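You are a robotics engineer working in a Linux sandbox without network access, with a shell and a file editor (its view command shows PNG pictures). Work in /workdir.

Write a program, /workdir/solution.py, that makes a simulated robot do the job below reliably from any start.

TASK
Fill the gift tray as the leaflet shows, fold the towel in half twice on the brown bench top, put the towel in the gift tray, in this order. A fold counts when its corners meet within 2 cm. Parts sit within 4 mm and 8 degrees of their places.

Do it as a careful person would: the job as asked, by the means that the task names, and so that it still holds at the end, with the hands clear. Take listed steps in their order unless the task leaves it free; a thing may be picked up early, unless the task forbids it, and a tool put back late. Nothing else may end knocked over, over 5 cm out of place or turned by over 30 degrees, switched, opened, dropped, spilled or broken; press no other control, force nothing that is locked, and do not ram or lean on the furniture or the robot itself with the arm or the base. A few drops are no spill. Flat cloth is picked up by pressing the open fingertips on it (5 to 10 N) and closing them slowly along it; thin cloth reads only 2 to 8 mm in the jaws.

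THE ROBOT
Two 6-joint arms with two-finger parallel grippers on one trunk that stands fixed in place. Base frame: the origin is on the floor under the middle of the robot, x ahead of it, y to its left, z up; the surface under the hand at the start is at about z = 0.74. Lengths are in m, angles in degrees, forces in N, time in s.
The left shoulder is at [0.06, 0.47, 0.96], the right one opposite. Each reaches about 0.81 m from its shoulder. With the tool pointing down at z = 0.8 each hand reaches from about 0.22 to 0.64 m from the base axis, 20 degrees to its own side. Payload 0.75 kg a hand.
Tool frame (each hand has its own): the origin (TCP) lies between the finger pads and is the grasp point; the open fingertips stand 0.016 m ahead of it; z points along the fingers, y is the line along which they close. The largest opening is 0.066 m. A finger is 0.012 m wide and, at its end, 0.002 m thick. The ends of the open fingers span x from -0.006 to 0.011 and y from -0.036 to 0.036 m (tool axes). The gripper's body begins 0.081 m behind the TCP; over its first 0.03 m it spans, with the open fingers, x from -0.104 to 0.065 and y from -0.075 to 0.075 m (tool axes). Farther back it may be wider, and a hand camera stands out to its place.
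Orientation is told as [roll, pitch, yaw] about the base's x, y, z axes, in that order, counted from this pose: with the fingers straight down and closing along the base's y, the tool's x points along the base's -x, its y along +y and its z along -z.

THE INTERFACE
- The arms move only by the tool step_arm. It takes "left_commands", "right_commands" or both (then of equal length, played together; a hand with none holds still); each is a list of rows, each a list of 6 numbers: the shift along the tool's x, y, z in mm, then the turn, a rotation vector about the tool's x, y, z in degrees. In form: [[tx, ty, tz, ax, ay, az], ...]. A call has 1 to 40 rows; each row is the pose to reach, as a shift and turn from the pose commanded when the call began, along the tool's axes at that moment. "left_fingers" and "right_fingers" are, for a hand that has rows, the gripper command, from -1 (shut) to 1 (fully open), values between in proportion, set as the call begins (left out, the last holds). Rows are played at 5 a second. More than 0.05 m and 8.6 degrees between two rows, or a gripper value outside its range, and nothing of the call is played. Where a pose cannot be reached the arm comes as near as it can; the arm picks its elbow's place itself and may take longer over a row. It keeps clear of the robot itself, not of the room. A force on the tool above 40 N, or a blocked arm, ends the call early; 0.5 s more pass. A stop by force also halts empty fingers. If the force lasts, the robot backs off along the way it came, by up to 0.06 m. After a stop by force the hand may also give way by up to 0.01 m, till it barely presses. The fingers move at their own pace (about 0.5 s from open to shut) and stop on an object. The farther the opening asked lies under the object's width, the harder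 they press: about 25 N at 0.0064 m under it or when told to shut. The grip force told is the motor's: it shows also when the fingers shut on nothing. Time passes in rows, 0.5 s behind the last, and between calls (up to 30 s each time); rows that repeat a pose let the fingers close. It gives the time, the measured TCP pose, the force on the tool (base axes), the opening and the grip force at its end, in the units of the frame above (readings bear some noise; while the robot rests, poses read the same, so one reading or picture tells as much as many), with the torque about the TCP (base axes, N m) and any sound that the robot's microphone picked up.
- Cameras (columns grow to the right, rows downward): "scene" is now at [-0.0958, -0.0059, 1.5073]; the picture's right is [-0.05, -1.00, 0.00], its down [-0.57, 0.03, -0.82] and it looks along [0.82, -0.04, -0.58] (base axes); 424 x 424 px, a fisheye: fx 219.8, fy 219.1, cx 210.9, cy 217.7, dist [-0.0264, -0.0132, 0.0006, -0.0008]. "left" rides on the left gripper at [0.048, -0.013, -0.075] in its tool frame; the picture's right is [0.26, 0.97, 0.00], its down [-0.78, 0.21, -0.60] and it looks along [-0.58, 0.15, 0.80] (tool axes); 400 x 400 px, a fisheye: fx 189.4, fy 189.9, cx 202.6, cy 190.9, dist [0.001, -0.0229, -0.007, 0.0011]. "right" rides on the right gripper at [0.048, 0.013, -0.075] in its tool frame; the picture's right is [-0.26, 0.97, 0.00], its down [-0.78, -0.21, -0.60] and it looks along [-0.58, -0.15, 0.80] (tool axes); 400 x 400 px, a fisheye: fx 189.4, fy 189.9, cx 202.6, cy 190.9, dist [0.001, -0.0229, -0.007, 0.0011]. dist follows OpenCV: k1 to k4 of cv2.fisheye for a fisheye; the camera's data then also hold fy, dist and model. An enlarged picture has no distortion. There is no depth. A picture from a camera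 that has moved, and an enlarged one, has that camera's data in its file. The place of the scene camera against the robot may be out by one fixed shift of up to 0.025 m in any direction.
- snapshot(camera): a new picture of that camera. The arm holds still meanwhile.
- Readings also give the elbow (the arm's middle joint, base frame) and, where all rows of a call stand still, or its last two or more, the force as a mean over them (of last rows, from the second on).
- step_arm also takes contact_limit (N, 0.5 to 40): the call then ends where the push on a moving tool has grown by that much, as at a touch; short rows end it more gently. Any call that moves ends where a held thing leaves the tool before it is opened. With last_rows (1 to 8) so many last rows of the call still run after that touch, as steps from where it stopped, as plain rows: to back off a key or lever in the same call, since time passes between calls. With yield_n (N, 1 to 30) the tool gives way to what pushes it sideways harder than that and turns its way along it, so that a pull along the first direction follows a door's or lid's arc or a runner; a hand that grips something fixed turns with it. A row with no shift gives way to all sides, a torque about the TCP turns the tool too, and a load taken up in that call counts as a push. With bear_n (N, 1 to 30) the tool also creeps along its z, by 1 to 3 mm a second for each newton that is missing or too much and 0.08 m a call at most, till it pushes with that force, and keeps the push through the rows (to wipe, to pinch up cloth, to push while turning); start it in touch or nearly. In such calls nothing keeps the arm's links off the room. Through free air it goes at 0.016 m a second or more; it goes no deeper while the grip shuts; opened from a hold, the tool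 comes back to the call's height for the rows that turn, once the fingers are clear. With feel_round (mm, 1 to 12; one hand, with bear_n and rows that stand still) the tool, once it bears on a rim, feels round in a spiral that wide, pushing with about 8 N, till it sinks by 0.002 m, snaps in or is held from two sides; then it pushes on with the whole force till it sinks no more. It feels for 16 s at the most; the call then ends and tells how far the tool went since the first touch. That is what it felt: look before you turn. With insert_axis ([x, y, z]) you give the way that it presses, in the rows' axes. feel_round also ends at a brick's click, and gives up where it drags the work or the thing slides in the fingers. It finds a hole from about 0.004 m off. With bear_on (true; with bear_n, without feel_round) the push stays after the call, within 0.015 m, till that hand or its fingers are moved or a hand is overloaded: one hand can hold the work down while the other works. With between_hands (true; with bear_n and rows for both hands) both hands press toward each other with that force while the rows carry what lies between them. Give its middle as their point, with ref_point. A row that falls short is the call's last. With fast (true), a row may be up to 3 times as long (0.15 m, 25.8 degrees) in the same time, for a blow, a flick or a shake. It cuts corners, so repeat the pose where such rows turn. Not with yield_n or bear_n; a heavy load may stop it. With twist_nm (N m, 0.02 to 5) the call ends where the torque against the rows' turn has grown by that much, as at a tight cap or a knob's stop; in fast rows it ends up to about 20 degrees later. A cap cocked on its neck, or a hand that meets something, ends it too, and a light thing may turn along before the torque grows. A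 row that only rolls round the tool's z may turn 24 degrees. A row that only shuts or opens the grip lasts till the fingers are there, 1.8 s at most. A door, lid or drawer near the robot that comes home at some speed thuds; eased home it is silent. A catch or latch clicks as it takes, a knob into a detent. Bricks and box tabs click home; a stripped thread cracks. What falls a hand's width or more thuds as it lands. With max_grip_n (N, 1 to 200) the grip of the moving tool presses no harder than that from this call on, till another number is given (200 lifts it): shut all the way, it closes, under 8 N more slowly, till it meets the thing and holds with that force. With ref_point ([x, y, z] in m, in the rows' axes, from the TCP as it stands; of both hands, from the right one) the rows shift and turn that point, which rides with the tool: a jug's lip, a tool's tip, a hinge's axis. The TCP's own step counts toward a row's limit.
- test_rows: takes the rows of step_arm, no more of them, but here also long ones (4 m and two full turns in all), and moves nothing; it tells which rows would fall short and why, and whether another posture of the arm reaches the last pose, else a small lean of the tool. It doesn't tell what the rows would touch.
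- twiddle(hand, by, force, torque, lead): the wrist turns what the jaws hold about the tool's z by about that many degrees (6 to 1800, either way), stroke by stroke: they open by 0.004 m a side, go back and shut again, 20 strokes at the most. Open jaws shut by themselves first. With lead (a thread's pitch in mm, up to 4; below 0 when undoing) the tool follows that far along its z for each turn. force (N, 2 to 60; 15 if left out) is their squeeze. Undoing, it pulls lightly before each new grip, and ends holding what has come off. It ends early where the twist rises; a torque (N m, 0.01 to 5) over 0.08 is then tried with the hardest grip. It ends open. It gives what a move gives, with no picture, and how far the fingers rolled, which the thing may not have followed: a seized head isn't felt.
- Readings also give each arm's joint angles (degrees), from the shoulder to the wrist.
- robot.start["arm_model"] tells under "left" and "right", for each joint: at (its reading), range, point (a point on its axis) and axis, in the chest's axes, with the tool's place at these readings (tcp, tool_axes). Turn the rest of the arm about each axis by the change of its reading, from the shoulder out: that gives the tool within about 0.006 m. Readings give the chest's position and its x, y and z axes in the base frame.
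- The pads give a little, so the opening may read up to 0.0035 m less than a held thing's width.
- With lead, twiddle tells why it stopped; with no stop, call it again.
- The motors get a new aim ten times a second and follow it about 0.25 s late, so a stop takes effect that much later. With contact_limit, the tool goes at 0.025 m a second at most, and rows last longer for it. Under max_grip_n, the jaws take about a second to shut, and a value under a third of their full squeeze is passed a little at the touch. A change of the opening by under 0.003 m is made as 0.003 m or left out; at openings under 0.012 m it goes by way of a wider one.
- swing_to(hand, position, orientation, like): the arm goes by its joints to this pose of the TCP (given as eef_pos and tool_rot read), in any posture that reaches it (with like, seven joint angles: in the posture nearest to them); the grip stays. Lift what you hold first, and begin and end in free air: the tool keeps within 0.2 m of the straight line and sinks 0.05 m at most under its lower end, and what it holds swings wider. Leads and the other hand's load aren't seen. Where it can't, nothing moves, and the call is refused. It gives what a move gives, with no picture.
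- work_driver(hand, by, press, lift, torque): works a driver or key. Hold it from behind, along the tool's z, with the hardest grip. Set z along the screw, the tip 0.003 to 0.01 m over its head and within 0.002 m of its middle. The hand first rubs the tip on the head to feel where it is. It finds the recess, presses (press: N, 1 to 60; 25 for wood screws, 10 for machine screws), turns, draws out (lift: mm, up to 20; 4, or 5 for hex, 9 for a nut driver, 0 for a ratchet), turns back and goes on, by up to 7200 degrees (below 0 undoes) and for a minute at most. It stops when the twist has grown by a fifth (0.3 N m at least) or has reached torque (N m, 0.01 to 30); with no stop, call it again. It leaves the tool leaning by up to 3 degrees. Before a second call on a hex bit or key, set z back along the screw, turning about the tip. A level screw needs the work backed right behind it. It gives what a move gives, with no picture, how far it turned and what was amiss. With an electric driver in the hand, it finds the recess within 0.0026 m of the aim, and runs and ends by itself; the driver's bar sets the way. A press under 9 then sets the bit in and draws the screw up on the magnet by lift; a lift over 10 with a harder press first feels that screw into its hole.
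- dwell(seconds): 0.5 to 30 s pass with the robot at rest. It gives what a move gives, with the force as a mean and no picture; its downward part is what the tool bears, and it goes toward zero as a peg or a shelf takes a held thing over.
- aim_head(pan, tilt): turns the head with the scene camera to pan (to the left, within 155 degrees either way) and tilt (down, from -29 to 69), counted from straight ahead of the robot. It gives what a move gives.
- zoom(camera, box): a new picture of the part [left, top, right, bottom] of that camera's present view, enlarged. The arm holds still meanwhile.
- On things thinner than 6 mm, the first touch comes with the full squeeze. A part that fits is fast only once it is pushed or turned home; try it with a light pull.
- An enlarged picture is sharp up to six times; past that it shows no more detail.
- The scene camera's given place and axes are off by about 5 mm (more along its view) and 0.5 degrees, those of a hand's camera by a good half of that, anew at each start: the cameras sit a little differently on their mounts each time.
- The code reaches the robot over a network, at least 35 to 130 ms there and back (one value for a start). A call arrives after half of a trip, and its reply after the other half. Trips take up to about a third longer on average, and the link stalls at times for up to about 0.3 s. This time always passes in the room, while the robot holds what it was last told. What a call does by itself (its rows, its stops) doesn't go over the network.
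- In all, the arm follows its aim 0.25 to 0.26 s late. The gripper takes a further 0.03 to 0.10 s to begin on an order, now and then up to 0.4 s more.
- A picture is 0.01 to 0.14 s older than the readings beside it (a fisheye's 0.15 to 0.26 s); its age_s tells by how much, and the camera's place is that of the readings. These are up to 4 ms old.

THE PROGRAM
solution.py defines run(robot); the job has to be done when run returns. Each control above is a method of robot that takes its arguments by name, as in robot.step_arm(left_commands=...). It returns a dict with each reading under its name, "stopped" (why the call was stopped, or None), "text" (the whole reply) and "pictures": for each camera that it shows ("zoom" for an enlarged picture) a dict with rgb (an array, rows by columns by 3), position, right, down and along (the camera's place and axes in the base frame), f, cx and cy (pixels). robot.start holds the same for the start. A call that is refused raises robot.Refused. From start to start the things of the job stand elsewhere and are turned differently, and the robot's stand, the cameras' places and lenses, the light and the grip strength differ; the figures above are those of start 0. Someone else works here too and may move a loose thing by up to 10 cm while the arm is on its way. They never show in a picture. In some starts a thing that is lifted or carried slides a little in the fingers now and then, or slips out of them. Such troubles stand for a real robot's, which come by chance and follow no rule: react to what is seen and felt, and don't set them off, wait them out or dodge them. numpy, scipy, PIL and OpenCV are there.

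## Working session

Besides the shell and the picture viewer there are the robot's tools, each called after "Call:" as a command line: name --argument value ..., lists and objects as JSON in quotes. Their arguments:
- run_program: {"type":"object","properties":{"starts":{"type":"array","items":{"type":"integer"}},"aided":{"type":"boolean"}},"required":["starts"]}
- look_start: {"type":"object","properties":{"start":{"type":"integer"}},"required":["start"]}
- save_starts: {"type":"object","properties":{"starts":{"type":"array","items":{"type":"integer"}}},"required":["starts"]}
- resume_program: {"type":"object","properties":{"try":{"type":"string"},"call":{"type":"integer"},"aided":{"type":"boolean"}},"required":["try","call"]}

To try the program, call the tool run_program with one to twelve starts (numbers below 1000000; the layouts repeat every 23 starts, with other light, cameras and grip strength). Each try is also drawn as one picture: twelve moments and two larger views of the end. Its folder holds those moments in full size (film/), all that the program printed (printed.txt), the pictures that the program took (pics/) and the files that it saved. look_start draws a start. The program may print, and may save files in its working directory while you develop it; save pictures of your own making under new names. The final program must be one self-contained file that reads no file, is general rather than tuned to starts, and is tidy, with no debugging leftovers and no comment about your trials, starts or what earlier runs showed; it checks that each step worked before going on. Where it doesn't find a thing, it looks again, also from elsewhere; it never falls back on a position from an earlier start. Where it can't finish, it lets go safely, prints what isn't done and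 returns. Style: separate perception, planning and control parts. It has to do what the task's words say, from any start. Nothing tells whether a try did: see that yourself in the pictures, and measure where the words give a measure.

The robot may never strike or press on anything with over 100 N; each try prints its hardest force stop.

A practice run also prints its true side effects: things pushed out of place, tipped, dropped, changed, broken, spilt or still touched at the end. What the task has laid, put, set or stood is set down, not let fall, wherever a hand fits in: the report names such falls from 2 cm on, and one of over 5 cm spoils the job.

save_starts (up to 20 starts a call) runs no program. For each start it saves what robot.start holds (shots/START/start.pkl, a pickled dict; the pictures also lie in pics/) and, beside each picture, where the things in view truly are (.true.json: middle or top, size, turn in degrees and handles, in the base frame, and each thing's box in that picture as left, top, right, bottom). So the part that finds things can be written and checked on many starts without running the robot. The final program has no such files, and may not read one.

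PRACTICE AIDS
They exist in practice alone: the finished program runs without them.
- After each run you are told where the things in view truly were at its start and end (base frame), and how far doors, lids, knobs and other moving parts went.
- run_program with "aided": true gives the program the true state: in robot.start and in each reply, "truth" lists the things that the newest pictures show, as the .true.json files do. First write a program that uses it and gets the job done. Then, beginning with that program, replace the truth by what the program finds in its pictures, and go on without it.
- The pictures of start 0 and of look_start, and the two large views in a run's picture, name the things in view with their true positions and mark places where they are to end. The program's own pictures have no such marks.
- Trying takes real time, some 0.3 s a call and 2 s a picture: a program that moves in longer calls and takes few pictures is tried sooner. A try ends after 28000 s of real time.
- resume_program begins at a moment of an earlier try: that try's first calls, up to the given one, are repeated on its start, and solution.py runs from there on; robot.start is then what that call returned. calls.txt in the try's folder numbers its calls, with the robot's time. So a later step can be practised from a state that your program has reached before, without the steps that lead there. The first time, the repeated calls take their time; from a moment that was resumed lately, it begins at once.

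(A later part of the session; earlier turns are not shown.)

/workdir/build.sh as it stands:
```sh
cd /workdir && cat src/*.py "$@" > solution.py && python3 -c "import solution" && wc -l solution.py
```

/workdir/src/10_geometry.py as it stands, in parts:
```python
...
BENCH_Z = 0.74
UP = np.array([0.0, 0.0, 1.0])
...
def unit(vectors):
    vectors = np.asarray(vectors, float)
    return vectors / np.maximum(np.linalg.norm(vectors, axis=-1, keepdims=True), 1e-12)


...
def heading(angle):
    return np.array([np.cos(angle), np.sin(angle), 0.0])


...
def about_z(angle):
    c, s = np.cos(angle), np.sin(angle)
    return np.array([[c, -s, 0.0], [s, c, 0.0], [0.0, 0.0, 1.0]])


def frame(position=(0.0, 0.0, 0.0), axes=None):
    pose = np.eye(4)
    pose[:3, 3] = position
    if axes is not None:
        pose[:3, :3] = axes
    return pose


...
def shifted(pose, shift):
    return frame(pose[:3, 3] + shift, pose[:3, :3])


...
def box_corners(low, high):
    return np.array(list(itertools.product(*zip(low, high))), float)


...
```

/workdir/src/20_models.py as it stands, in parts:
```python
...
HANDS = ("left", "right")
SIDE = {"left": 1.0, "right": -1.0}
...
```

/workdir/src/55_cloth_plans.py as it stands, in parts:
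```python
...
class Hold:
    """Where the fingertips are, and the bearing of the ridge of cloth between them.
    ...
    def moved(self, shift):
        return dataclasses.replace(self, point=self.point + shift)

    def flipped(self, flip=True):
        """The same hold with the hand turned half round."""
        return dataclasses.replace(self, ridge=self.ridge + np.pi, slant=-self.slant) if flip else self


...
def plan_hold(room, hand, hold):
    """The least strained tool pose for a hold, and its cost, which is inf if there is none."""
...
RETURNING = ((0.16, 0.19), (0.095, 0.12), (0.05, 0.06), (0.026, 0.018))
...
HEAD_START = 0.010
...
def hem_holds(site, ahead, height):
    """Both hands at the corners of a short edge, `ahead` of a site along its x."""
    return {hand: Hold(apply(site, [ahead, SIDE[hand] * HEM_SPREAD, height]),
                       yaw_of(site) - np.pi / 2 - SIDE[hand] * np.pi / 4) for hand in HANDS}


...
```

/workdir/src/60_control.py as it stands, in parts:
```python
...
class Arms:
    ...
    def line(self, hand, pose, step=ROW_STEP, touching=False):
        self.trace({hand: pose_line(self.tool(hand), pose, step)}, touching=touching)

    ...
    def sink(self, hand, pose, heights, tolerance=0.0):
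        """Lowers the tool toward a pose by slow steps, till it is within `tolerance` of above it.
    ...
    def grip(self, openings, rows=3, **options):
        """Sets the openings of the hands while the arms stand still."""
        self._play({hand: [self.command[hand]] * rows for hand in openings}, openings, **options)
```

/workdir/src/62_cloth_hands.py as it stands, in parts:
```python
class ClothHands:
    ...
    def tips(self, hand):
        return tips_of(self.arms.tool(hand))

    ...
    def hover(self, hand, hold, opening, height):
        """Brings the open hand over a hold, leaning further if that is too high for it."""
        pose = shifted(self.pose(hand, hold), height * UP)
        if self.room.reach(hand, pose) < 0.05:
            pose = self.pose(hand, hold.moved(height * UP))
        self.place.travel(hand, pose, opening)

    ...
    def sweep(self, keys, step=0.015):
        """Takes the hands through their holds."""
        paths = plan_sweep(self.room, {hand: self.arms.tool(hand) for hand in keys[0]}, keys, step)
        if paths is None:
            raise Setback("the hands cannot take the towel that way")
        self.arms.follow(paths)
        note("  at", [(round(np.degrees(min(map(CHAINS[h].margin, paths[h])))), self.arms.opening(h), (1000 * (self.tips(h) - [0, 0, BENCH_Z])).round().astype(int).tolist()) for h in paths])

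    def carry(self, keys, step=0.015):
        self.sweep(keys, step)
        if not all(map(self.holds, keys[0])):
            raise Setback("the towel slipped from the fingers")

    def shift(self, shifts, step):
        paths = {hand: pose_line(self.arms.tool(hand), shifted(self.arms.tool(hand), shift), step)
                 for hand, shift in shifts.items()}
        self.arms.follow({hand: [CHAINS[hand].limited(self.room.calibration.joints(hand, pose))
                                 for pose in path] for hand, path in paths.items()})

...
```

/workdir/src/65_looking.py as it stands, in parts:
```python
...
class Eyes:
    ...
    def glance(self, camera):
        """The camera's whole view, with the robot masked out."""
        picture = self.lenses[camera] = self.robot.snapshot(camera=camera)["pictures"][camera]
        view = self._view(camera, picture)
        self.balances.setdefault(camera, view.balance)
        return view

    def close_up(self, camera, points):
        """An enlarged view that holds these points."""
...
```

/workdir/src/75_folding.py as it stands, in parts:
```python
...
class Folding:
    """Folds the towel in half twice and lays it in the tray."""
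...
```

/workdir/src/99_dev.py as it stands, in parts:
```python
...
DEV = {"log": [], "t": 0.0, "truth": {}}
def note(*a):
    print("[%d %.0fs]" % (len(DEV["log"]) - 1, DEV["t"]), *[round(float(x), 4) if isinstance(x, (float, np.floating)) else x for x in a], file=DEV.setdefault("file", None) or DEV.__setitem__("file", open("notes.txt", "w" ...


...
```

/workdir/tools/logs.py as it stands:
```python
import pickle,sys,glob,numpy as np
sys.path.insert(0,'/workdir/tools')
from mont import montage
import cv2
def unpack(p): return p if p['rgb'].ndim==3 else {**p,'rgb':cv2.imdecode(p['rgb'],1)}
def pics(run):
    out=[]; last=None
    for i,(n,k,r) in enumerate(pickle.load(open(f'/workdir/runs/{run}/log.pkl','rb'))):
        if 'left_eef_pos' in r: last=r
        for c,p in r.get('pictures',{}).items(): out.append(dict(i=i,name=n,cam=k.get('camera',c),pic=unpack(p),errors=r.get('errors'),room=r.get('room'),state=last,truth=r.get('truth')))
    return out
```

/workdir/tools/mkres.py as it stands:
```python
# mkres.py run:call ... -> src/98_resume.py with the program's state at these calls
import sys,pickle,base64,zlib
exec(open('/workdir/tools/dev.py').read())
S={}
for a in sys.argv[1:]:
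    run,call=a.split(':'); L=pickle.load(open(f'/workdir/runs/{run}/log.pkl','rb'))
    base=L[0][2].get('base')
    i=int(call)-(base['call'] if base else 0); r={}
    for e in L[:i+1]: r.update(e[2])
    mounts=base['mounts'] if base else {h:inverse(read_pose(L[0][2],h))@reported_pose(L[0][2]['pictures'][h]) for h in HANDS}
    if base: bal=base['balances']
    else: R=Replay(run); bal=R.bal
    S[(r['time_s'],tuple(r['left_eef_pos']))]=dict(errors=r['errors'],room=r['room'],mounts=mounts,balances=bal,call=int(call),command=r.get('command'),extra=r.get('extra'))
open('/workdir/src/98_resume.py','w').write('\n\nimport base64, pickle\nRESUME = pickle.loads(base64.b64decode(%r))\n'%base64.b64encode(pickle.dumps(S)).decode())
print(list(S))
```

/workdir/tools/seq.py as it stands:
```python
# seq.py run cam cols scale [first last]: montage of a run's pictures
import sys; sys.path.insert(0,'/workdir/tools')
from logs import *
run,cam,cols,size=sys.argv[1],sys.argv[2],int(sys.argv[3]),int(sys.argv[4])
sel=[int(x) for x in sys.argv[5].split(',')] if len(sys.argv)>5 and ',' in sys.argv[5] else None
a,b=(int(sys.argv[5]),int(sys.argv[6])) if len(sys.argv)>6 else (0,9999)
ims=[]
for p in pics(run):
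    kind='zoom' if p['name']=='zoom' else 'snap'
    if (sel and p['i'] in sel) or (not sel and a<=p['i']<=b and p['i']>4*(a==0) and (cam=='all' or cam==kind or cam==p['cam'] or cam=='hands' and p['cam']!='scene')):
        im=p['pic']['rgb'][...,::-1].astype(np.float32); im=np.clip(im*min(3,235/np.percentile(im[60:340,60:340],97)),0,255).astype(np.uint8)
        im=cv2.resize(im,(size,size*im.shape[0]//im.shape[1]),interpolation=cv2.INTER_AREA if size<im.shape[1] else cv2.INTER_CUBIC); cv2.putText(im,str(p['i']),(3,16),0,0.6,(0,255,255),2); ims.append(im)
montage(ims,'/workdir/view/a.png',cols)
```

View /workdir/view/a.png

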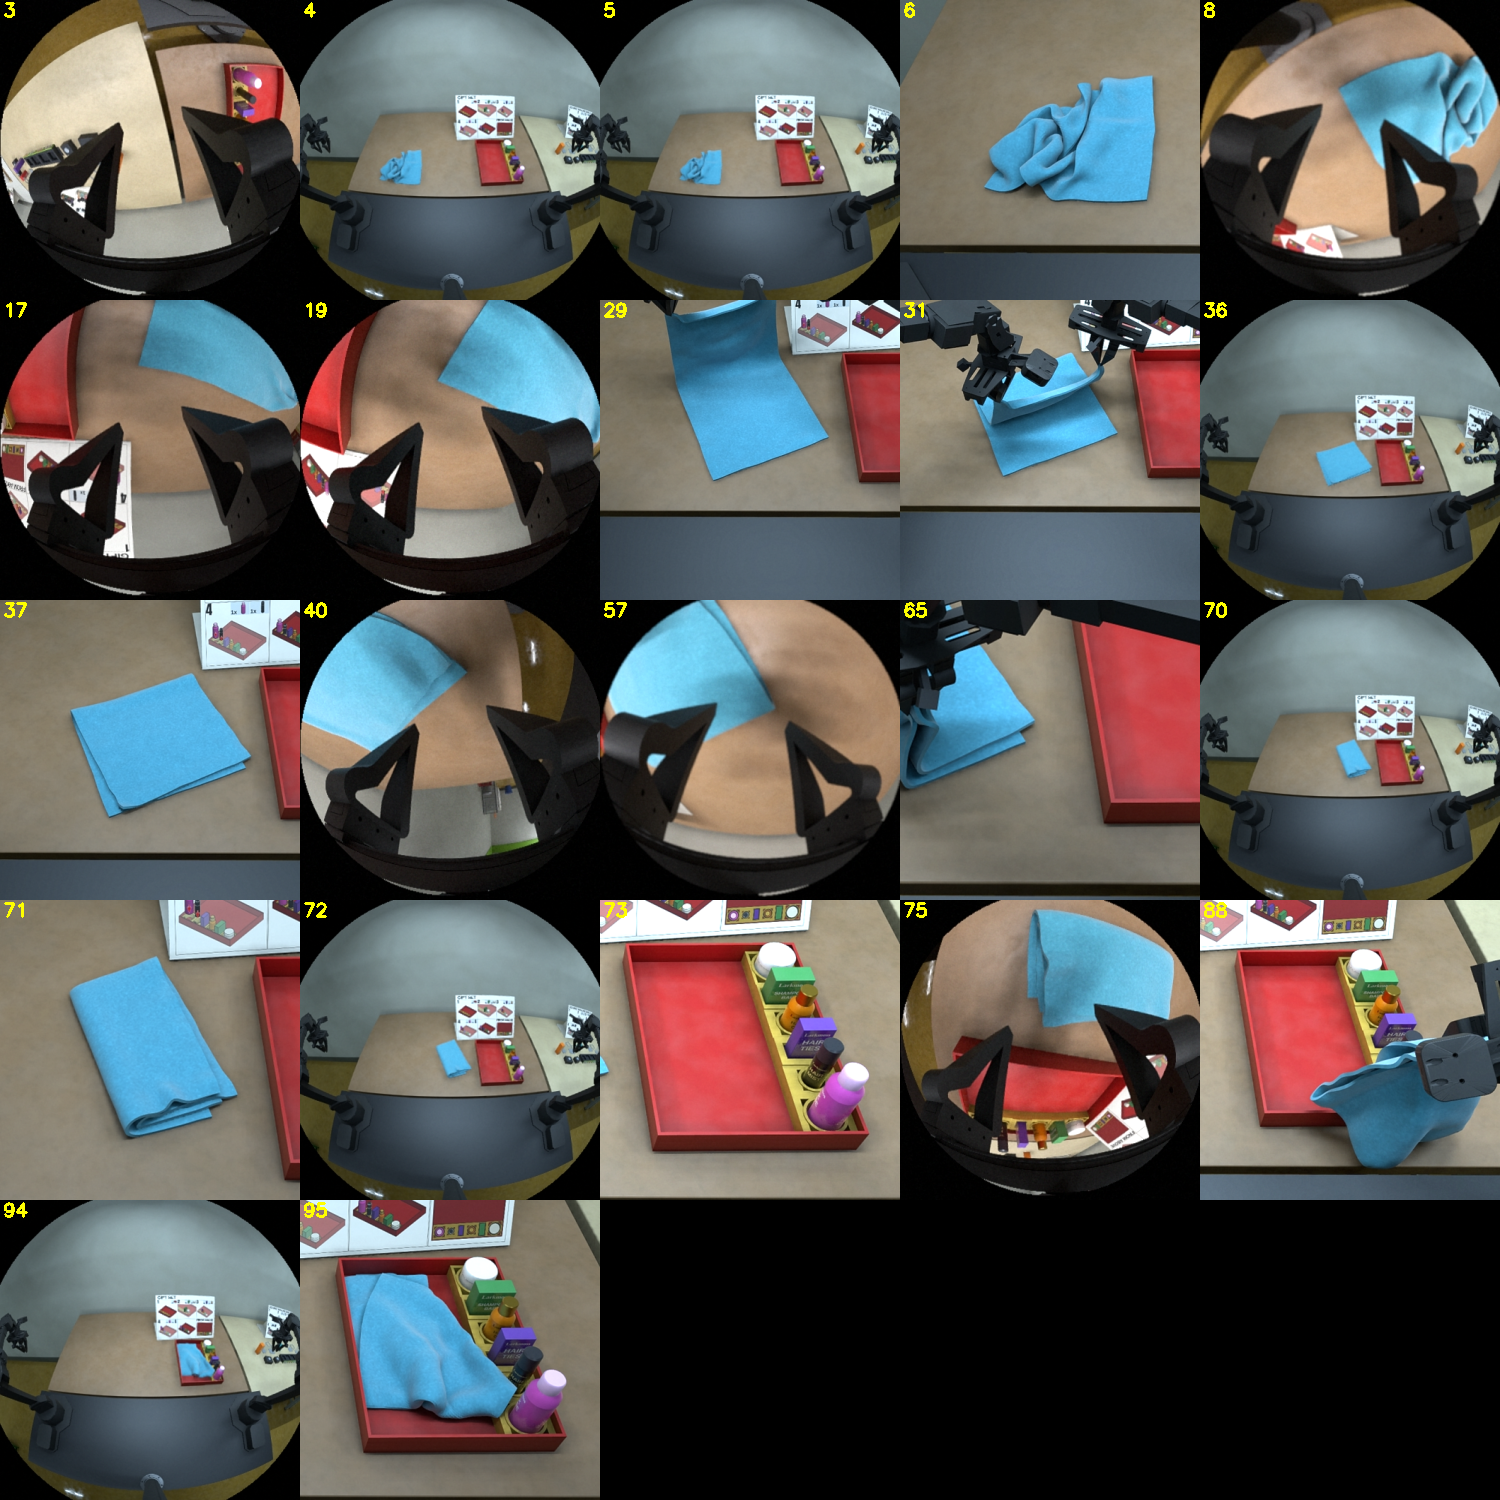

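```bash
cd /workdir && ls -lt --time-style=+%H:%M exp | awk '{print $6,$5,$7}' | tr '\n' ';'; echo; for f in u2 u3 u4 w1 w2 v1; do echo "== $f"; cat exp/$f.py | grep -v '^\s*$' | cut -c1-170 | head -40; done; for r in $(ls runs | tail -36); do echo -n "$r "; grep -h "GAPS" runs/$r/notes.txt 2>/dev/null | sed 's/.*24 \[/[/; s/ open.*//' | tr '\n' ' '; echo; done
```

```text
  ;08:59 327 p.py;08:59 2777 slib.py;08:59 1768 s3.py;08:38 1170 s2.py;08:34 4476 s1.py;08:32 1263 b1.py;08:18 2991 v2.py;08:07 1143 w2.py;08:04 1263 w1.py;07:59 2753 v1.py;07:42 781 u4.py;07:37 1822 u3.py;07:33 1371 u2.py;07:17 50 u1.py;07:05 1797 t12.py;06:57 1474 t11.py;06:49 1855 t10.py;06:45 4173 t9.py;06:24 2668 t8.py;06:24 5831 tlib.py;06:09 2101 t7.py;05:52 1284 t6.py;05:45 3644 t5.py;05:33 1587 t3.py;05:23 1412 t4.py;05:12 2522 t2.py;04:26 1232 t1.py;02:57 1944 e2.py;02:57 4350 lib.py;02:50 1574 e1.py;
== u2
rad = np.radians
def C():
    return np.array(DEV["truth"]["towel"]["own_corners"])
def peek(f, tag=""):
    f.eyes.close_up("scene", box_corners((0.27, -0.12, 0.74), (0.52, 0.2, 0.85)))
    c = C()
    note(tag, (c * 1000 - [0, 0, 740]).round().astype(int).tolist(), "tips", [(1000 * (f.hands.tips(h) - [0, 0, BENCH_Z])).round().astype(int).tolist() for h in HANDS], [
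def lengths(f, tag):
    peek(f, tag)
    c, t = C(), f.hands.tips("right")
    u = unit((c[0] - c[1]) * [1, 1, 0])
    note("   left/right", ((c[[0, 3]] - t) @ u * 1000).round(), ((t - c[[1, 2]]) @ u * 1000).round())
def experiment(place):
    f = Folding(place)
    square = f.outline(height=0.008).quadrangle()
    f.pinch_middle("right", square)
    lengths(f, "near")
    f.pinch_middle("left", np.roll(square, 2, axis=0))
    lengths(f, "far")
    left, right = map(f.hands.tips, HANDS)
    start = levelled(frame((left + right) / 2, about_z(bearing(left - right) - np.pi / 2)))
    half = np.linalg.norm(left - right) / 2 - 0.001
    site = frame([0.40, 0.04, BENCH_Z])
    f.hands.carry([crease_holds(start, half, 0.0, 0.06)] + [
        crease_holds(nudged(start, share * difference(site, start)), half, 0.0, 0.145)
        for share in (0.0, 0.33, 0.67, 1.0)], 0.012)
    peek(f, "hang")
    place.eyes.glance("right")
    place.eyes.glance("left")
== u3
def play(f, keys, y, half, step=0.012):
    ways = {h: [f.arms.tool(h)] + [on_tips(np.array([x, y + SIDE[h] * half, BENCH_Z + z]), about_x(-SIDE[h] * rad(12)) @ tool_axes(0, rad(lean), rad(90))) for x, z, lean 
    legs = {hand: np.array([difference(b, a) for a, b in itertools.pairwise(way)]) for hand, way in ways.items()}
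    marks = np.r_[0.0, np.cumsum(np.max([np.linalg.norm(leg[:, :3], axis=1) + 0.15 * np.linalg.norm(leg[:, 3:], axis=1) + 1e-6 for leg in legs.values()], axis=0))]
    stations = np.interp(eased(int(marks[-1] / step) + 2) * marks[-1], marks, np.arange(len(marks)))
    indices = np.minimum(stations.astype(int), len(keys) - 1)
    paths = {hand: [nudged(way[i], (s - i) * legs[hand][i]) for i, s in zip(indices, stations)] for hand, way in ways.items()}
    reach = [round(np.degrees(min(f.room.reach(h, p) for p in paths[h]))) for h in HANDS]
    gap = [round(1000 * min(f.room.arm_gap(h, f.room.calibration.joints(h, p), HAND_BODY) for p in paths[h])) for h in HANDS]
    note("reach", reach, "gap", gap)
    assert min(reach) > 2 and min(gap) > 2
    f.arms.trace(paths)
def experiment(place):
    f = Folding(place)
    left, right = map(f.hands.tips, HANDS)
    y, half = 0.04, np.linalg.norm(left - right) / 2
    play(f, [(0.47, 0.145, 0)], y, half)
    peek(f, "hang")
    play(f, [(0.455, 0.10, 10), (0.42, 0.08, 25)], y, half)
    peek(f, "mid")
    play(f, [(0.37, 0.055, 40), (0.34, 0.04, 50)], y, half)
    peek(f, "low")
    play(f, [(0.30, 0.034, 52)], y, half)
    peek(f, "dragged")
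    place.eyes.glance("right")
    f.arms.grip(dict.fromkeys(HANDS, 0.025), 4)
    peek(f, "open")
    f.hands.shift({h: -0.04 * f.arms.tool(h)[:3, 2] for h in HANDS}, 0.01)
    f.hands.shift(dict.fromkeys(HANDS, 0.07 * UP), 0.015)
    peek(f, "off")
    check_folds()
== u4
def experiment(place):
    f = Folding(place)
    left, right = map(f.hands.tips, HANDS)
    y, half = (left + right)[1] / 2, np.linalg.norm(left - right) / 2
    site = frame([0.29, y, BENCH_Z])
    for keys, tag in ((((0.01, 0.11), (0.04, 0.09)), "touch"), (((0.08, 0.06),), "mid"), (((0.12, 0.03),), "low"), (((0.15, 0.018),), "drag"), (((0.19, 0.012),), "drag2")
        f.hands.carry([crease_holds(site, half, *k) for k in keys], 0.01)
        peek(f, tag)
    place.eyes.glance("right")
    f.arms.grip(dict.fromkeys(HANDS, 0.022), 4)
    peek(f, "open")
    f.hands.shift({h: np.array([0.01, 0, 0.03]) for h in HANDS}, 0.008)
    peek(f, "up")
    f.hands.shift(dict.fromkeys(HANDS, 0.07 * UP), 0.015)
    peek(f, "off")
    check_folds()
    place.eyes.glance("right")
== w1
def peek(f, tag=""):
    f.eyes.close_up("scene", box_corners((0.3, -0.15, 0.74), (0.55, 0.2, 0.85)))
    c = C()
    note(tag, (c * 1000 - [0, 0, 740]).round().astype(int).tolist(), "rel", ((c[1:] - c[0])[:, :2] * 1000).round().astype(int).tolist(), "tips", (1000 * (f.hands.tips("ri
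def experiment(place):
    f = Folding(place)
    place.park(*HANDS)
    q = f.outline(height=0.015).quadrangle()
    note("packet", q[:, :2].ravel() * 1000)
    peek(f, "start")
    way = bearing(q[0] + q[3] - q[1] - q[2])
    hold = Hold(q.mean(0) - 0.01 * heading(way), way, True)
    f.hands.hover("right", hold, 0.06, 0.08)
    f.hands.pinch("right", hold, 0.06, 0.02)
    peek(f, "pinched")
    f.hands.shift({"right": 0.05 * UP}, 0.01)
    peek(f, "up")
    f.hands.shift({"right": 0.08 * UP}, 0.01)
    peek(f, "high")
    f.eyes.glance("right")
    f.hands.shift({"right": -0.08 * UP}, 0.01)
    peek(f, "down")
    f.hands.shift({"right": -0.05 * UP}, 0.008)
    peek(f, "low")
    axes = f.arms.tool("right")[:3, :3]
    f.arms.grip({"right": 0.06}, 5)
    peek(f, "open")
    f.hands.shift({"right": 0.1 * UP}, 0.015)
    peek(f, "off")
    check_folds()
    f.eyes.glance("right")
== w2
def experiment(place):
    f = Folding(place)
    place.park(*HANDS)
    q = f.outline(height=0.015).quadrangle()
    peek(f, "start")
    way = bearing(q[0] + q[3] - q[1] - q[2])
    end = (q[1] + q[2]) / 2
    ridge = way + TURN
    hold = Hold(end + INSET * heading(way), ridge, True)
    f.hands.hover("right", hold, OPEN, 0.08)
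    f.hands.pinch("right", hold, OPEN, 0.02)
    peek(f, "pinched")
    key = lambda ahead, h: {"right": Hold(hold.point + ahead * heading(way) + h * UP, ridge)}
    f.hands.carry([key(0.02, 0.06), key(0.08, 0.15), key(0.15, 0.26)], 0.015)
    peek(f, "high")
    f.eyes.glance("right")
    f.hands.carry([key(0.19, 0.24), key(0.17, 0.19), key(0.10, 0.12)], 0.015)
    peek(f, "down")
    f.hands.carry([key(0.03, 0.06), key(0.0, 0.03), key(-0.01, 0.02)], 0.012)
    peek(f, "low")
    axes = f.arms.tool("right")[:3, :3]
    if PRESS:
        f.arms.grip({"right": 0.0}, 5, bear_n=4, insert_axis=(axes.T @ -UP).tolist())
    f.arms.grip({"right": OPEN if PRESS else 0.035}, 5)
    peek(f, "open")
    f.hands.shift({"right": 0.1 * UP}, 0.015)
    peek(f, "off")
    check_folds()
    f.eyes.glance("right")
== v1
def nip2(f, hand, point, inward, opening=0.054, depth=0.040, flip=0.0):
    f.hands.hover(hand, Hold(nip_hold(point, inward).point, inward - np.pi / 2 + flip, True), opening, 0.07)
    corners = Outline(f.eyes.glance(hand), 0.008, near=point).corners()
    note("corner", hand, point * 1000, np.degrees(inward), [(c.point[:2] * 1000, round(np.degrees(c.inward)), round(np.degrees(c.skew))) for c in corners])
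    corner = min(corners, key=lambda c: np.linalg.norm(c.point - point))
    assert np.linalg.norm(corner.point - point) < 0.03
    hold = Hold(corner.point + (depth - opening / 2) * heading(inward), inward - np.pi / 2 + flip, True)
    f.hands.pinch(hand, hold, opening, 0.006, roll=NIP_ROLL * np.cos(flip))
    f.eyes.glance(hand)
def peek(f, tag=""):
    f.eyes.close_up("scene", box_corners((0.27, -0.1, 0.74), (0.6, 0.25, 0.82)))
    c = C()
    note(tag, (c * 1000 - [0, 0, 740]).round().astype(int).tolist(), "tips", [(1000 * (f.hands.tips(h) - [0, 0, BENCH_Z])).round().astype(int).tolist() for h in HANDS], [
def experiment(place):
    f = Folding(place)
    sq = f.outline(height=0.008).quadrangle()   # near-left, near-right, far-right, far-left
    note("square", sq[:, :2].ravel() * 1000)
    yaw = bearing(sq[2:].mean(0) - sq[:2].mean(0))
    ax, ay = heading(yaw), heading(yaw + np.pi / 2)
    nip2(f, "right", sq[0], yaw - rad(33), flip=np.pi)
    f.hands.shift({"right": np.array([0.015, -0.005, 0.0])}, 0.01)
    peek(f, "near")
    nip2(f, "left", sq[3], yaw - rad(135), flip=np.pi)
    peek(f, "far")
    c = C() * [1, 1, 0] + BENCH_Z * UP
    sq[2] += c[1] - sq[1]
    sq[1] = (c[1] + c[2]) / 2
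    ax, ay = heading(yaw), heading(yaw + np.pi / 2)
    starts = {"left": sq[2] + 0.014 * (ay - ax), "right": sq[1] + 0.014 * (ay + ax)}
    ends = {"left": sq[3] + 0.014 * (-ay - ax), "right": sq[0] + 0.014 * (-ay + ax)}
    starts, ends = {h: f.hands.tips(h) * [1, 1, 0] + BENCH_Z * UP for h in HANDS}, starts
    def key(share, height):
        return {h: Hold(starts[h] + share * (ends[h] - starts[h]) + height * UP,
                        yaw - SIDE[h] * rad(45) * (1 - 2 * share)) for h in HANDS}
    f.hands.carry([key(0.1, 0.045), key(0.3, 0.09), key(0.5, 0.108)], 0.012)
    peek(f, "apex")
    f.hands.carry([key(0.7, 0.095), key(0.87, 0.06)], 0.012)
    peek(f, "down")
    f.hands.carry([key(0.97, 0.035), key(1.0, 0.018)], 0.01)
    peek(f, "low")
019_start2 
020_start2 
021_start2 [23 483s] GAPS hanging c2-c1 [25. -6.  3.] c3-c4 [ 46. -16.  11.] c1-c4 [ 24. 485.  11.] c2-c3 [  3. 495.   3.] [27 490s] GAPS down c2-c1 [ 3. -7. -6.] c3-c4 [  6. -10.  -9.] c1-c4 [ -1. 492.  -3.] c2-c3 [ -4. 495.   0.] [31 503s] GAPS fold 1 c2-c1 [ 3. -7. -6.] c3-c4 [  5. -11. -10.] c1-c4 [ -6. 485.  -4.] c2-c3 [ -8. 489.   0.] [41 527s] GAPS hanging c2-c1 [ 31. -31. -19.] c3-c4 [ 10.  28. -16.] c1-c4 [-59.  53.   9.] c2-c3 [-38.  -6.   6.] [45 536s] GAPS down c2-c1 [29. 10. -1.] c3-c4 [26. 56.  0.] c1-c4 [-48.  55.   1.] c2-c3 [-45.   9.   0.] [50 548s] GAPS fold 2 c2-c1 [30. 10. -2.] c3-c4 [26. 55.  0.] c1-c4 [-49.  55.   2.] c2-c3 [-45.  10.   0.] 
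022_start2 [42 519s] GAPS fold 1 c2-c1 [ -35. -254.    0.] c3-c4 [ -35. -240.   -4.] c1-c4 [ -7.  10. -10.] c2-c3 [-7. -4. -6.] 
023_start2 [39 429s] GAPS fold 1 c2-c1 [  38. -254.    0.] c3-c4 [  36. -230.    0.] c1-c4 [  0.  13. -19.] c2-c3 [  2. -11. -19.] [59 484s] GAPS hanging c2-c1 [38. -7.  1.] c3-c4 [118.  -7.  12.] c1-c4 [ 56. -23. -22.] c2-c3 [-24. -23. -33.] [63 490s] GAPS down c2-c1 [11. 15.  2.] c3-c4 [ 52. -15. -30.] c1-c4 [ 18. -56. -18.] c2-c3 [-23. -26.  14.] [67 503s] GAPS fold 2 c2-c1 [ 9. 15.  3.] c3-c4 [ 64. -10. -23.] c1-c4 [ 31. -56. -17.] c2-c3 [-24. -31.   9.] 
024_start2 [29 435s] GAPS fold 1 c2-c1 [  54. -250.    0.] c3-c4 [  57. -244.   -1.] c1-c4 [  4.   2. -25.] c2-c3 [  1.  -4. -24.] 
025_start2 [19 425s] GAPS fold 1 c2-c1 [  60. -249.    0.] c3-c4 [  62. -245.   -1.] c1-c4 [  1.   1. -12.] c2-c3 [ -1.  -3. -11.] [35 456s] GAPS fold 1 c2-c1 [  59. -248.    0.] c3-c4 [  63. -244.    0.] c1-c4 [  3.   1. -11.] c2-c3 [ -1.  -3. -11.] 
026_start2 [28 512s] GAPS hanging c2-c1 [ 14.  16. -30.] c3-c4 [ 40.  12. -11.] c1-c4 [27. -3. -6.] c2-c3 [  1.   1. -25.] [32 518s] GAPS down c2-c1 [  7.  19. -17.] c3-c4 [ 16.  14. -27.] c1-c4 [ -2.  -4. -10.] c2-c3 [-11.   1.   0.] [36 531s] GAPS fold 2 c2-c1 [ 16.  21. -17.] c3-c4 [ 18.  15. -28.] c1-c4 [ -3.  -4. -11.] c2-c3 [-5.  2.  0.] 
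027_start2 
028_start7 
029_start7 
030_start7 [8, 18, 256, 254, 261, 248] [9, 24, 23, 43, 43, 28] 
031_start2 
032_start2 
033_start7 [9, 21, 23, 39, 41, 25] 
034_start2 
035_start7 
036_start7 [40, 18, 23, 44, 8, 39] 
037_start7 [21, 26, 7, 22, 19, 24] 
038_start7 [32, 47, 135, 111, 99, 138] 
039_start7 [28, 215, 51, 222, 250, 34] 
040_start7 
041_start7 [28, 18, 13, 28, 24, 16] 
042_start7 [28, 18, 13, 28, 24, 16] 
043_start7 [28, 18, 13, 28, 24, 16] 
044_start7 
045_start7 [28, 18, 13, 28, 24, 16] 
046_start7 [28, 18, 13, 28, 24, 16] [31, 58, 31, 40, 52, 57] 
047_start7 [28, 18, 13, 28, 24, 16] [19, 48, 67, 11, 24, 49] 
048_start7 [28, 18, 13, 28, 24, 16] [18, 52, 65, 29, 22, 79] 
049_start7 [28, 18, 13, 28, 24, 16] 
050_start7 [28, 18, 13, 28, 24, 16] 
051_start7 [28, 18, 13, 28, 24, 16] [21, 8, 29, 30, 34, 23] 
052_start7 [28, 18, 13, 28, 24, 16] [21, 5, 28, 21, 30, 16] 
053_start7 [28, 18, 13, 28, 24, 16] [22, 9, 16, 22, 23, 14] 
054_start2 [26, 25, 256, 250, 275, 230] [24, 24, 28, 23, 7, 46] [58, 243, 219, 21, 40, 245] 
```

```bash
cd /workdir && python3 tools/mkres.py 010_start2:188 010_start3:229 010_start5:297 010_start7:213 025_start2:250 030_start7:252 041_start7:302 054_start2:225 054_start2:259 >/dev/null && cat > exp/xlib.py <<'EOF'

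rad = np.radians
def C():
    return np.array(DEV["truth"]["towel"]["own_corners"])
def mm(v):
    return (np.asarray(v) * 1000).round().astype(int).tolist()
def peek(f, tag="", yaw=0.0, box=((0.25, -0.16, 0.74), (0.5, 0.18, 0.8))):
    f.eyes.close_up("scene", box_corners(*box))
    c = C()
    note(tag, mm((c - [0, 0, BENCH_Z]) @ about_z(yaw)), "tips", [mm((f.hands.tips(h) - [0, 0, BENCH_Z]) @ about_z(yaw)) for h in HANDS if f.hands.tips(h)[2] < 0.95])
def wipe(f, hand, point, way, length, height, yaw):
    hold = Hold(point * [1, 1, 0] + (BENCH_Z + height) * UP, way + np.pi / 2)
    hold = min((hold, hold.flipped()), key=lambda h: plan_hold(f.room, hand, h)[1])
    f.hands.hover(hand, hold, 0.0, 0.04)
    pose = f.hands.pose(hand, hold)
    f.arms.sink(hand, pose, (0.02, 0.008, 0.0))
    peek(f, "down", yaw)
    f.arms.line(hand, shifted(pose, length * heading(way)), 0.004)
    peek(f, "wiped", yaw)
    f.hands.shift({hand: 0.04 * UP}, 0.01)
    peek(f, "up", yaw)
EOF
cat > exp/x1.py <<'EOF'

def experiment(place):
    f = Folding(place)
    yaw = rad(24)
    peek(f, "start", yaw)
    for height in (0.013, 0.010, 0.007, 0.004):
        c = C()
        wipe(f, "left", c[3] + 0.02 * heading(yaw) - 0.035 * heading(yaw + np.pi / 2), yaw + np.pi / 2, 0.015, height, yaw)
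EOF
sh build.sh exp/xlib.py exp/x1.py
```

```text
2699 solution.py
```

Call:
resume_program --try "054_start2" --call 225 --aided true

```text
start 2: the program ran to its end; ended at 481 s after 41 calls; force stops 0; side effects: none; picture: runs/055_start2/film.png
truly, at the start (base frame, m): gift tray middle [0.449, -0.286, 0.76], turned 91.0 degrees; hair mask jar middle [0.4, -0.053, 0.765], turned 105.0 degrees; shampoo bar box middle [0.33, -0.08, 0.775], turned -94.0 degrees; hair oil bottle middle [0.508, -0.047, 0.785], turned -54.0 degrees; hair tie box middle [0.509, 0.024, 0.78], turned 73.0 degrees; hair mist bottle middle [0.579, -0.033, 0.789], turned -60.0 degrees; conditioner bottle middle [0.283, 0.023, 0.799], turned -172.0 degrees; towel middle [0.404, 0.303, 0.757], its own corners [[0.321, 0.422, 0.743], [0.415, 0.323, 0.743], [0.549, 0.191, 0.743], [0.3, 0.17, 0.743]], 36% lying open; brown bench top top [0.605, 0.02, 0.74], turned -90.0 degrees; gift tray top [0.449, -0.253, 0.744], turned 91.0 degrees
truly, at the end (base frame, m): gift tray middle [0.451, -0.285, 0.76], turned 91.0 degrees; hair mask jar middle [0.575, -0.372, 0.769], turned 90.0 degrees; shampoo bar box middle [0.518, -0.372, 0.779], turned -89.0 degrees; hair oil bottle middle [0.47, -0.373, 0.789], turned -100.0 degrees; hair tie box middle [0.423, -0.374, 0.784], turned 91.0 degrees; hair mist bottle middle [0.378, -0.374, 0.793], turned -134.0 degrees; conditioner bottle middle [0.325, -0.375, 0.803], turned 144.0 degrees; towel middle [0.435, 0.064, 0.746], its own corners [[0.284, 0.166, 0.743], [0.348, -0.084, 0.743], [0.368, -0.098, 0.748], [0.287, 0.141, 0.758]], 53% lying open; brown bench top top [0.605, 0.02, 0.74], turned -90.0 degrees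; gift tray top [0.451, -0.252, 0.744], turned 91.0 degrees; sun fluid box middle [0.535, -0.82, 0.789], turned -75.0 degrees; wide lock lid middle [0.45, -0.895, 0.757], turned -99.0 degrees
```

```bash
cd /workdir && r=$(ls runs | tail -1); grep -v "sink\|  at " runs/$r/notes.txt | sed 's/array//g' | cut -c1-260; python3 tools/seq.py $r zoom 5 300 3 99
```

```text
[5 428s] start [[316, -5, 3], [310, -261, 3], [326, -280, 8], [315, -31, 19]] tips []
[10 443s] down [[317, -4, 3], [310, -261, 3], [326, -280, 8], [315, -31, 20]] tips [[333, -65, 11]]
[12 445s] wiped [[318, -1, 3], [309, -259, 3], [325, -278, 8], [314, -27, 19]] tips [[332, -51, 11]]
[14 448s] up [[318, -1, 3], [309, -259, 3], [325, -278, 8], [314, -27, 19]] tips [[331, -50, 50]]
[19 454s] down [[318, -1, 3], [309, -259, 3], [325, -278, 8], [315, -28, 21]] tips [[334, -63, 8]]
[21 456s] wiped [[320, 13, 3], [300, -244, 3], [314, -263, 8], [314, -14, 22]] tips [[331, -49, 8]]
[23 458s] up [[320, 13, 3], [300, -244, 3], [314, -263, 8], [314, -13, 19]] tips [[329, -46, 47]]
[28 465s] down [[320, 13, 3], [300, -244, 3], [314, -263, 8], [314, -14, 21]] tips [[332, -49, 8]]
[30 468s] wiped [[323, 26, 3], [291, -230, 3], [304, -250, 8], [317, -1, 23]] tips [[333, -36, 7]]
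[32 470s] up [[324, 25, 3], [291, -230, 3], [304, -250, 8], [317, 0, 19]] tips [[333, -33, 45]]
[37 477s] down [[324, 25, 3], [291, -230, 3], [304, -250, 8], [316, -3, 22]] tips [[335, -36, 6]]
[39 479s] wiped [[327, 35, 3], [285, -219, 3], [297, -240, 8], [318, 8, 23]] tips [[335, -26, 6]]
[41 481s] up [[327, 36, 3], [284, -218, 3], [296, -239, 8], [320, 12, 18]] tips [[335, -22, 42]]
[41 481s] real 75.7962 cpu 1.6154
```

```bash
cd /workdir && for r in 026_start2 030_start7 031_start2 032_start2 033_start7 034_start2 035_start7; do echo "== $r"; grep -v "sink\|  at \|corner\|hem\|real" runs/$r/notes.txt | sed 's/array//g; s/np.float64//g' | cut -c1-230 | tail -13; done; ls /tmp/src_old; grep -n "pinch_middle" -A22 /tmp/src_old/75_folding.py | head -80
```

```text
== 026_start2
[24 499s] truth [[277, 173, 3], [333, -33, 3], [329, -21, 12], [276, 171, 14]]
[25 504s] at [(19, 0.0083, [495, 128, 123]), (12, 0.0094, [321, 82, 120])]
[26 504s] truth [[295, 75, 21], [319, 45, 3], [316, 51, 19], [291, 100, 28]]
[27 512s] at [(21, 0.0076, [309, 170, 133]), (20, 0.0076, [310, -13, 128])]
[28 512s] LOOK hanging [[311, -39, 33], [325, -23, 3], [324, -24, 28], [284, -36, 39]] top 0.893 open 0.11
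[28 512s] GAPS hanging c2-c1 [ 14.  16. -30.] c3-c4 [ 40.  12. -11.] c1-c4 [27. -3. -6.] c2-c3 [  1.   1. -25.]
[29 515s] at [(31, 0.0076, [377, 171, 48]), (19, 0.0076, [377, -13, 47])]
[30 515s] LOOK half [[293, -40, 11], [332, -20, 3], [322, -24, 8], [290, -36, 23]] top 0.808 open 0.22
[31 518s] at [(28, 0.0079, [431, 169, 15]), (18, 0.0076, [424, -7, 14])]
[32 518s] LOOK down [[331, -37, 20], [338, -18, 3], [349, -19, 3], [333, -33, 30]] top 0.779 open 0.24
[32 518s] GAPS down c2-c1 [  7.  19. -17.] c3-c4 [ 16.  14. -27.] c1-c4 [ -2.  -4. -10.] c2-c3 [-11.   1.   0.]
[36 531s] LOOK fold 2 [[321, -40, 20], [337, -19, 3], [342, -21, 3], [324, -36, 31]] top 0.774 open 0.27
[36 531s] GAPS fold 2 c2-c1 [ 16.  21. -17.] c3-c4 [ 18.  15. -28.] c1-c4 [ -3.  -4. -11.] c2-c3 [-5.  2.  0.]
== 030_start7
[39 483s]    GAPS 14 23 | 12 34 13 24 [8, 18, 256, 254, 261, 248] open 0.52 top 0.76
[42 494s] middle right [320.1  68.3 740. ] [322.4  66.5 740. ] 0.2545
[42 494s]    towel [[301, 196, 3], [310, -60, 3], [328, -64, 14], [299, 188, 8]]
[46 502s]   pressed right -2.3315 [ 1.8 -2.2  5.2]
[47 505s]   pinched right 0.0082 tilt 24.0 reach 9.5776
[50 514s] middle left [510.2  81.4 740. ] [501.8  82.5 740. ] 0.249
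[50 514s]    towel [[292, 180, 3], [299, -19, 3], [310, -28, 13], [292, 174, 9]]
[54 522s]   pressed left 1.037 [-0.2  1.   4.7]
[55 528s]   pinched left 0.0086 tilt 24.0 reach 15.1253
[59 542s]    towel [[297, -103, 21], [303, -114, 33], [309, -102, 42], [266, -94, 27]]
[65 558s]    towel [[280, -99, 3], [302, -107, 3], [323, -96, 3], [280, -90, 9]]
[65 558s] PACKET [ 309.2  141.8  260.1 -102.8  415.2 -113.7  443.6  123.4] [249.5 155.5 238.8 135.7]
[65 558s]    GAPS 14 23 | 12 34 13 24 [9, 24, 23, 43, 43, 28] open 0.27 top 0.777
== 031_start2
[9 467s] middle right [314.7  85.2 740. ] [316.3  86.9 740. ] 0.256
[9 467s]    towel [[269, 205, 3], [328, -43, 3], [329, -40, 14], [266, 204, 14]]
[13 475s]   pressed right 1.2631 [0.6 1.6 8.5]
[14 478s]   pinched right 0.0086 tilt 30.0 reach 9.2322
[16 480s] near [[267, 175, 3], [312, -20, 3], [307, -6, 12], [265, 173, 14]] tips [[278, 620, 306], [316, 88, 11]] [0.0, 0.0086]
[16 480s]    left/right [95. 94.] [105.  90.]
[18 487s] middle left [495.4 128.5 740. ] [491.3 128.7 740. ] 0.2473
[18 487s]    towel [[267, 175, 3], [312, -20, 3], [307, -6, 12], [265, 172, 14]]
[22 495s]   pressed left -0.3734 [ 0.1 -0.4  5.8]
[23 498s]   pinched left 0.0112 tilt 15.0 reach 17.9743
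[25 500s] far [[277, 179, 3], [318, -20, 3], [312, -7, 12], [276, 178, 14]] tips [[493, 125, 13], [317, 88, 16]] [0.0097, 0.0086]
[25 500s]    left/right [97. 96.] [106.  92.]
[28 511s] hang [[413, -74, 45], [422, -70, 24], [421, -78, 63], [379, -71, 49]] tips [[401, 130, 141], [399, -51, 138]] [0.0079, 0.0083]
== 032_start2
[4 512s] reach [34, 21] gap [40, 40]
[6 515s] hang [[475, -70, 43], [483, -68, 24], [487, -73, 63], [447, -67, 51]] tips [[470, 130, 145], [469, -52, 143]] [0.0079, 0.0083]
[6 515s] reach [8, 22] gap [40, 40]
[8 519s] mid [[454, -69, 3], [484, -66, 3], [467, -72, 11], [420, -63, 2]] tips [[422, 130, 78], [417, -50, 74]] [0.0076, 0.0079]
[8 519s] reach [-12, 21] gap [12, 12]
[8 519s] Traceback (most recent call last): | line 2547, in run | line 2616, in experiment | line 2604, in play | AssertionError
== 033_start7
[6 546s] touch [[299, -105, 3], [305, -115, 3], [326, -103, 3], [268, -96, 3]] tips [[329, 86, 90], [329, -90, 88]] [0.0082, 0.0074]
[8 548s] mid [[299, -105, 3], [312, -113, 4], [331, -101, 3], [274, -94, 15]] tips [[371, 87, 60], [370, -88, 59]] [0.0082, 0.0074]
[10 550s] low [[298, -104, 3], [327, -111, 5], [345, -100, 3], [298, -94, 9]] tips [[410, 86, 31], [410, -89, 28]] [0.0082, 0.0074]
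[12 552s] drag [[326, -101, 3], [349, -108, 4], [367, -97, 3], [325, -91, 9]] tips [[442, 83, 21], [438, -87, 18]] [0.0082, 0.0074]
[14 555s] drag2 [[366, -102, 3], [389, -108, 5], [407, -96, 3], [365, -93, 9]] tips [[477, 80, 15], [478, -82, 15]] [0.0082, 0.0074]
[17 562s] open [[362, -98, 3], [384, -105, 5], [402, -95, 3], [362, -88, 9]] tips [[482, 87, 13], [480, -85, 13]] [0.0222, 0.0215]
[19 564s] up [[365, -97, 3], [387, -104, 6], [406, -95, 3], [368, -88, 10]] tips [[491, 91, 37], [487, -88, 32]] [0.0222, 0.0215]
[21 566s] off [[365, -97, 3], [387, -104, 6], [406, -95, 3], [368, -88, 10]] tips [[492, 92, 106], [487, -89, 101]] [0.0222, 0.0215]
[21 566s]    GAPS 14 23 | 12 34 13 24 [9, 21, 23, 39, 41, 25] open 0.28 top 0.771
== 034_start2
[6 456s]    towel [[269, 205, 3], [328, -43, 3], [329, -40, 14], [266, 204, 14]]
[6 456s] square [266.4 207.5 324.2 -46.4 564.1  12.4 504.5 263.1]
[6 456s] Traceback (most recent call last): | line 2547, in run | line 2616, in experiment | line 2595, in nip2 | line 1785, in hover | line 1781, in pose | <run_path>.Setback: the left hand does not reach the towel
== 035_start7
[6 484s]    towel [[301, 196, 3], [310, -60, 3], [328, -64, 14], [299, 188, 8]]
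[6 484s] square [298.4 196.4 301.8 -62.6 561.9 -44.1 538.3 212.6]
[6 484s] left 0 0.0039 ((6.000000000000026), ([ 29.7,  48.1,  73.2,   2.7,  51.7, -15.6]))
[6 484s] left 0.5 0.0153 ((14.999999999999996), ([38.6, 48.1, 52.3,  1.3, 63.6, 39.1]))
[6 484s] left 1 0.2833 ((42.0), ([45.2, 59. , 58.8,  1.9, 19.2, 90.3]))
[6 484s] right 0 3.505 ((45.0), ([ 74.5,  62.8,  55.8, -42.8,  23. ,  57.4]))
[6 484s] right 0.5 0.006 ((8.999999999999984), ([64.8, 47.9, 52.3,  1.4, 67.7, 58.5]))
[6 484s] right 1 0.0 ((0.0), ([59. , 40.9, 83.9,  1.4, 52.1, 97.6]))
[12 499s]   pressed left -0.2979 [-1.9  1.3  0.3]
[13 502s]   pinched left 0.0047 tilt 9.8422 reach 19.4599
[16 504s] far [[314, 207, 3], [318, -47, 3], [336, -51, 14], [317, 201, 9]] tips [[527, 205, 8], [276, -621, 303]] [0.0043, 0.0137]
[19 517s] Traceback (most recent call last): | line 2547, in run | line 2623, in experiment | line 2601, in nip2 | line 1792, in pinch | line 1781, in pose | <run_path>.Setback: the right hand does not reach the towel
00_head.py
10_geometry.py
20_models.py
30_perception.py
35_calibration.py
37_cloth.py
50_planning.py
55_cloth_plans.py
60_control.py
62_cloth_hands.py
65_looking.py
70_filling.py
75_folding.py
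90_run.py
98_resume.py
99_dev.py
101:    def pinch_middle(self, hand, square):
102-        """Pinches up the square's middle line at the edge from square[0] to square[1]."""
103-        inset, inward = (NEAR_INSET if hand == "right" else FAR_INSET), unit(square[2:].mean(0) - square[:2].mean(0))
104-        ridge = bearing(-SIDE[hand] * inward)
105-        point = square[:2].mean(0) + inset * inward
106-        self.hands.hover(hand, Hold(point, ridge, True), 0.06, 0.11)
107-        outline = Outline(self.eyes.glance(hand), 0.014)
108-        sides = [outline.side(square[0] + 0.12 * inward, square[0], 0.045),
109-                 outline.side(square[1], square[1] + 0.12 * inward, 0.045)]
110-        edge = outline.side(square[0], square[1], 0.04)
111-        if edge is None or any(side is None for side in sides):
112-            raise Setback("the towel is not where it was")
113-        level = Line(edge.point + (inset - (hand == "left") * 0.008) * edge.inward, np.cross(inward, UP))
114-        ends = [level.crossing(side) for side in sides]
115-        note("middle", hand, point * 1000, np.mean(ends, axis=0) * 1000, np.linalg.norm(ends[0] - ends[1]))
116-        check_towel()
117-        self.hands.pinch(hand, Hold(np.mean(ends, axis=0), ridge, True), 0.06, 0.006, tolerance=0.003)
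118-
119-    def fold_again(self, square):
120:        self.pinch_middle("right", square)
121:        self.pinch_middle("left", np.roll(square, 2, axis=0))
122-        left, right = map(self.hands.tips, HANDS)
123-        start = levelled(frame((left + right) / 2, about_z(bearing(left - right) - np.pi / 2)))
124-        half = np.linalg.norm(left - right) / 2 - 0.001
125-        site = plan_second_site(self.room, self.eyes.bench_edge, half)
126-        self.hands.carry([crease_holds(start, half, 0.0, 0.06)] + [
127-            crease_holds(nudged(start, share * difference(site, start)), half, *DOUBLING[0])
128-            for share in (0.0, 0.33, 0.67, 1.0)], 0.012)
129-        self.outline(apply(site, box_corners([0, -0.13, 0], [0.1, 0.13, 0.1])))
130-        self.hands.carry([crease_holds(site, half, *key) for key in DOUBLING[1:]], 0.012)
131-        self.hands.let_go(HANDS, 0.04)
132-        self.place.park(*HANDS)
133-
134-    def run(self):
135-        self.place.park(*HANDS)
136-        self.fold_once(self.outline())
137-        square = self.outline(height=0.008).quadrangle()
138-        note("SQUARE", square[:, :2].ravel() * 1000, np.linalg.norm(square - np.roll(square, -1, axis=0), axis=1) * 1000)
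139-        check_folds()
140-        self.fold_again(square)
141-        packet = self.outline(height=0.015).quadrangle()
142-        note("PACKET", packet[:, :2].ravel() * 1000, np.linalg.norm(packet - np.roll(packet, -1, axis=0), axis=1) * 1000)
143-        check_folds()
```

```bash
cd /workdir && python3 tools/mkres.py 010_start2:188 010_start3:229 010_start5:297 010_start7:213 025_start2:250 030_start7:252 041_start7:302 054_start2:225 054_start2:259 054_start2:219 >/dev/null && cat > exp/x1.py <<'EOF'

def experiment(place):
    f = Folding(place)
    yaw = rad(23.7)
    box = ((0.27, -0.15, 0.74), (0.42, 0.15, 0.8))
    site = frame([0.3415, 0.004, BENCH_Z], about_z(yaw)) @ frame([0.0, -HEAD_START, 0.0])
    peek(f, "start", yaw, box)
    f.eyes.glance("left"); f.eyes.glance("right")
    f.hands.carry([hem_holds(site, *RETURNING[2])], 0.012)
    peek(f, "r2", yaw, box)
    key = hem_holds(site, *RETURNING[3])
    f.hands.carry([key], 0.012)
    peek(f, "r3", yaw, box)
    f.eyes.glance("left"); f.eyes.glance("right")
    outward = {hand: 0.03 * unit(site[:3, :2] @ [-1.0, SIDE[hand]]) for hand in HANDS}
    f.arms.grip(dict.fromkeys(key, 0.016), 4)
    peek(f, "open", yaw, box)
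    f.eyes.glance("left"); f.eyes.glance("right")
    for lift in (0.014, 0.09):
        f.hands.sweep([{hand: hold.moved(outward[hand] + lift * UP) for hand, hold in key.items()}], 0.009)
        peek(f, "draw", yaw, box)
    f.eyes.glance("left"); f.eyes.glance("right")
EOF
sh build.sh exp/xlib.py exp/x1.py
```

```text
2713 solution.py
```

Call:
resume_program --try "054_start2" --call 219 --aided true

```text
start 2: the program ran to its end; ended at 427 s after 23 calls; force stops 0; side effects: none; picture: runs/056_start2/film.png
truly, at the start (base frame, m): gift tray middle [0.449, -0.286, 0.76], turned 91.0 degrees; hair mask jar middle [0.4, -0.053, 0.765], turned 105.0 degrees; shampoo bar box middle [0.33, -0.08, 0.775], turned -94.0 degrees; hair oil bottle middle [0.508, -0.047, 0.785], turned -54.0 degrees; hair tie box middle [0.509, 0.024, 0.78], turned 73.0 degrees; hair mist bottle middle [0.579, -0.033, 0.789], turned -60.0 degrees; conditioner bottle middle [0.283, 0.023, 0.799], turned -172.0 degrees; towel middle [0.404, 0.303, 0.757], its own corners [[0.321, 0.422, 0.743], [0.415, 0.323, 0.743], [0.549, 0.191, 0.743], [0.3, 0.17, 0.743]], 36% lying open; brown bench top top [0.605, 0.02, 0.74], turned -90.0 degrees; gift tray top [0.449, -0.253, 0.744], turned 91.0 degrees
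truly, at the end (base frame, m): gift tray middle [0.451, -0.285, 0.76], turned 91.0 degrees; hair mask jar middle [0.575, -0.372, 0.769], turned 90.0 degrees; shampoo bar box middle [0.518, -0.372, 0.779], turned -89.0 degrees; hair oil bottle middle [0.47, -0.373, 0.789], turned -100.0 degrees; hair tie box middle [0.423, -0.374, 0.784], turned 91.0 degrees; hair mist bottle middle [0.378, -0.374, 0.793], turned -134.0 degrees; conditioner bottle middle [0.325, -0.375, 0.803], turned 144.0 degrees; towel middle [0.454, 0.049, 0.746], its own corners [[0.291, 0.125, 0.743], [0.389, -0.112, 0.743], [0.412, -0.12, 0.748], [0.3, 0.102, 0.76]], 53% lying open; brown bench top top [0.605, 0.02, 0.74], turned -90.0 degrees; gift tray top [0.451, -0.252, 0.744], turned 91.0 degrees; gift set leaflet middle [0.753, -0.242, 0.873], turned -85.0 degrees
```

```bash
cd /workdir && r=$(ls runs | tail -1); grep -v "sink\|  at " runs/$r/notes.txt | sed 's/array//g' | cut -c1-260; python3 tools/seq.py $r all 5 380 5 99
```

```text
[5 412s] start [[316, -3, 3], [315, -260, 3], [416, -260, 120], [400, -41, 127]] tips [[405, -36, 119], [415, -262, 121]]
[9 416s] r2 [[316, -3, 3], [315, -260, 3], [369, -259, 56], [357, -39, 66]] tips [[361, -34, 58], [367, -259, 55]]
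[11 418s] r3 [[317, -4, 3], [311, -259, 3], [347, -259, 18], [335, -39, 24]] tips [[338, -34, 16], [344, -260, 17]]
[15 420s] open [[317, -3, 3], [311, -259, 3], [344, -266, 23], [327, -36, 33]] tips [[338, -33, 16], [343, -260, 15]]
[19 423s] draw [[317, -3, 3], [311, -259, 3], [329, -275, 8], [316, -27, 20]] tips [[316, -13, 29], [322, -281, 29]]
[21 426s] draw [[317, -3, 3], [311, -259, 3], [329, -275, 8], [316, -27, 20]] tips [[316, -11, 106], [321, -282, 106]]
[23 426s] real 38.7586 cpu 1.3582
```

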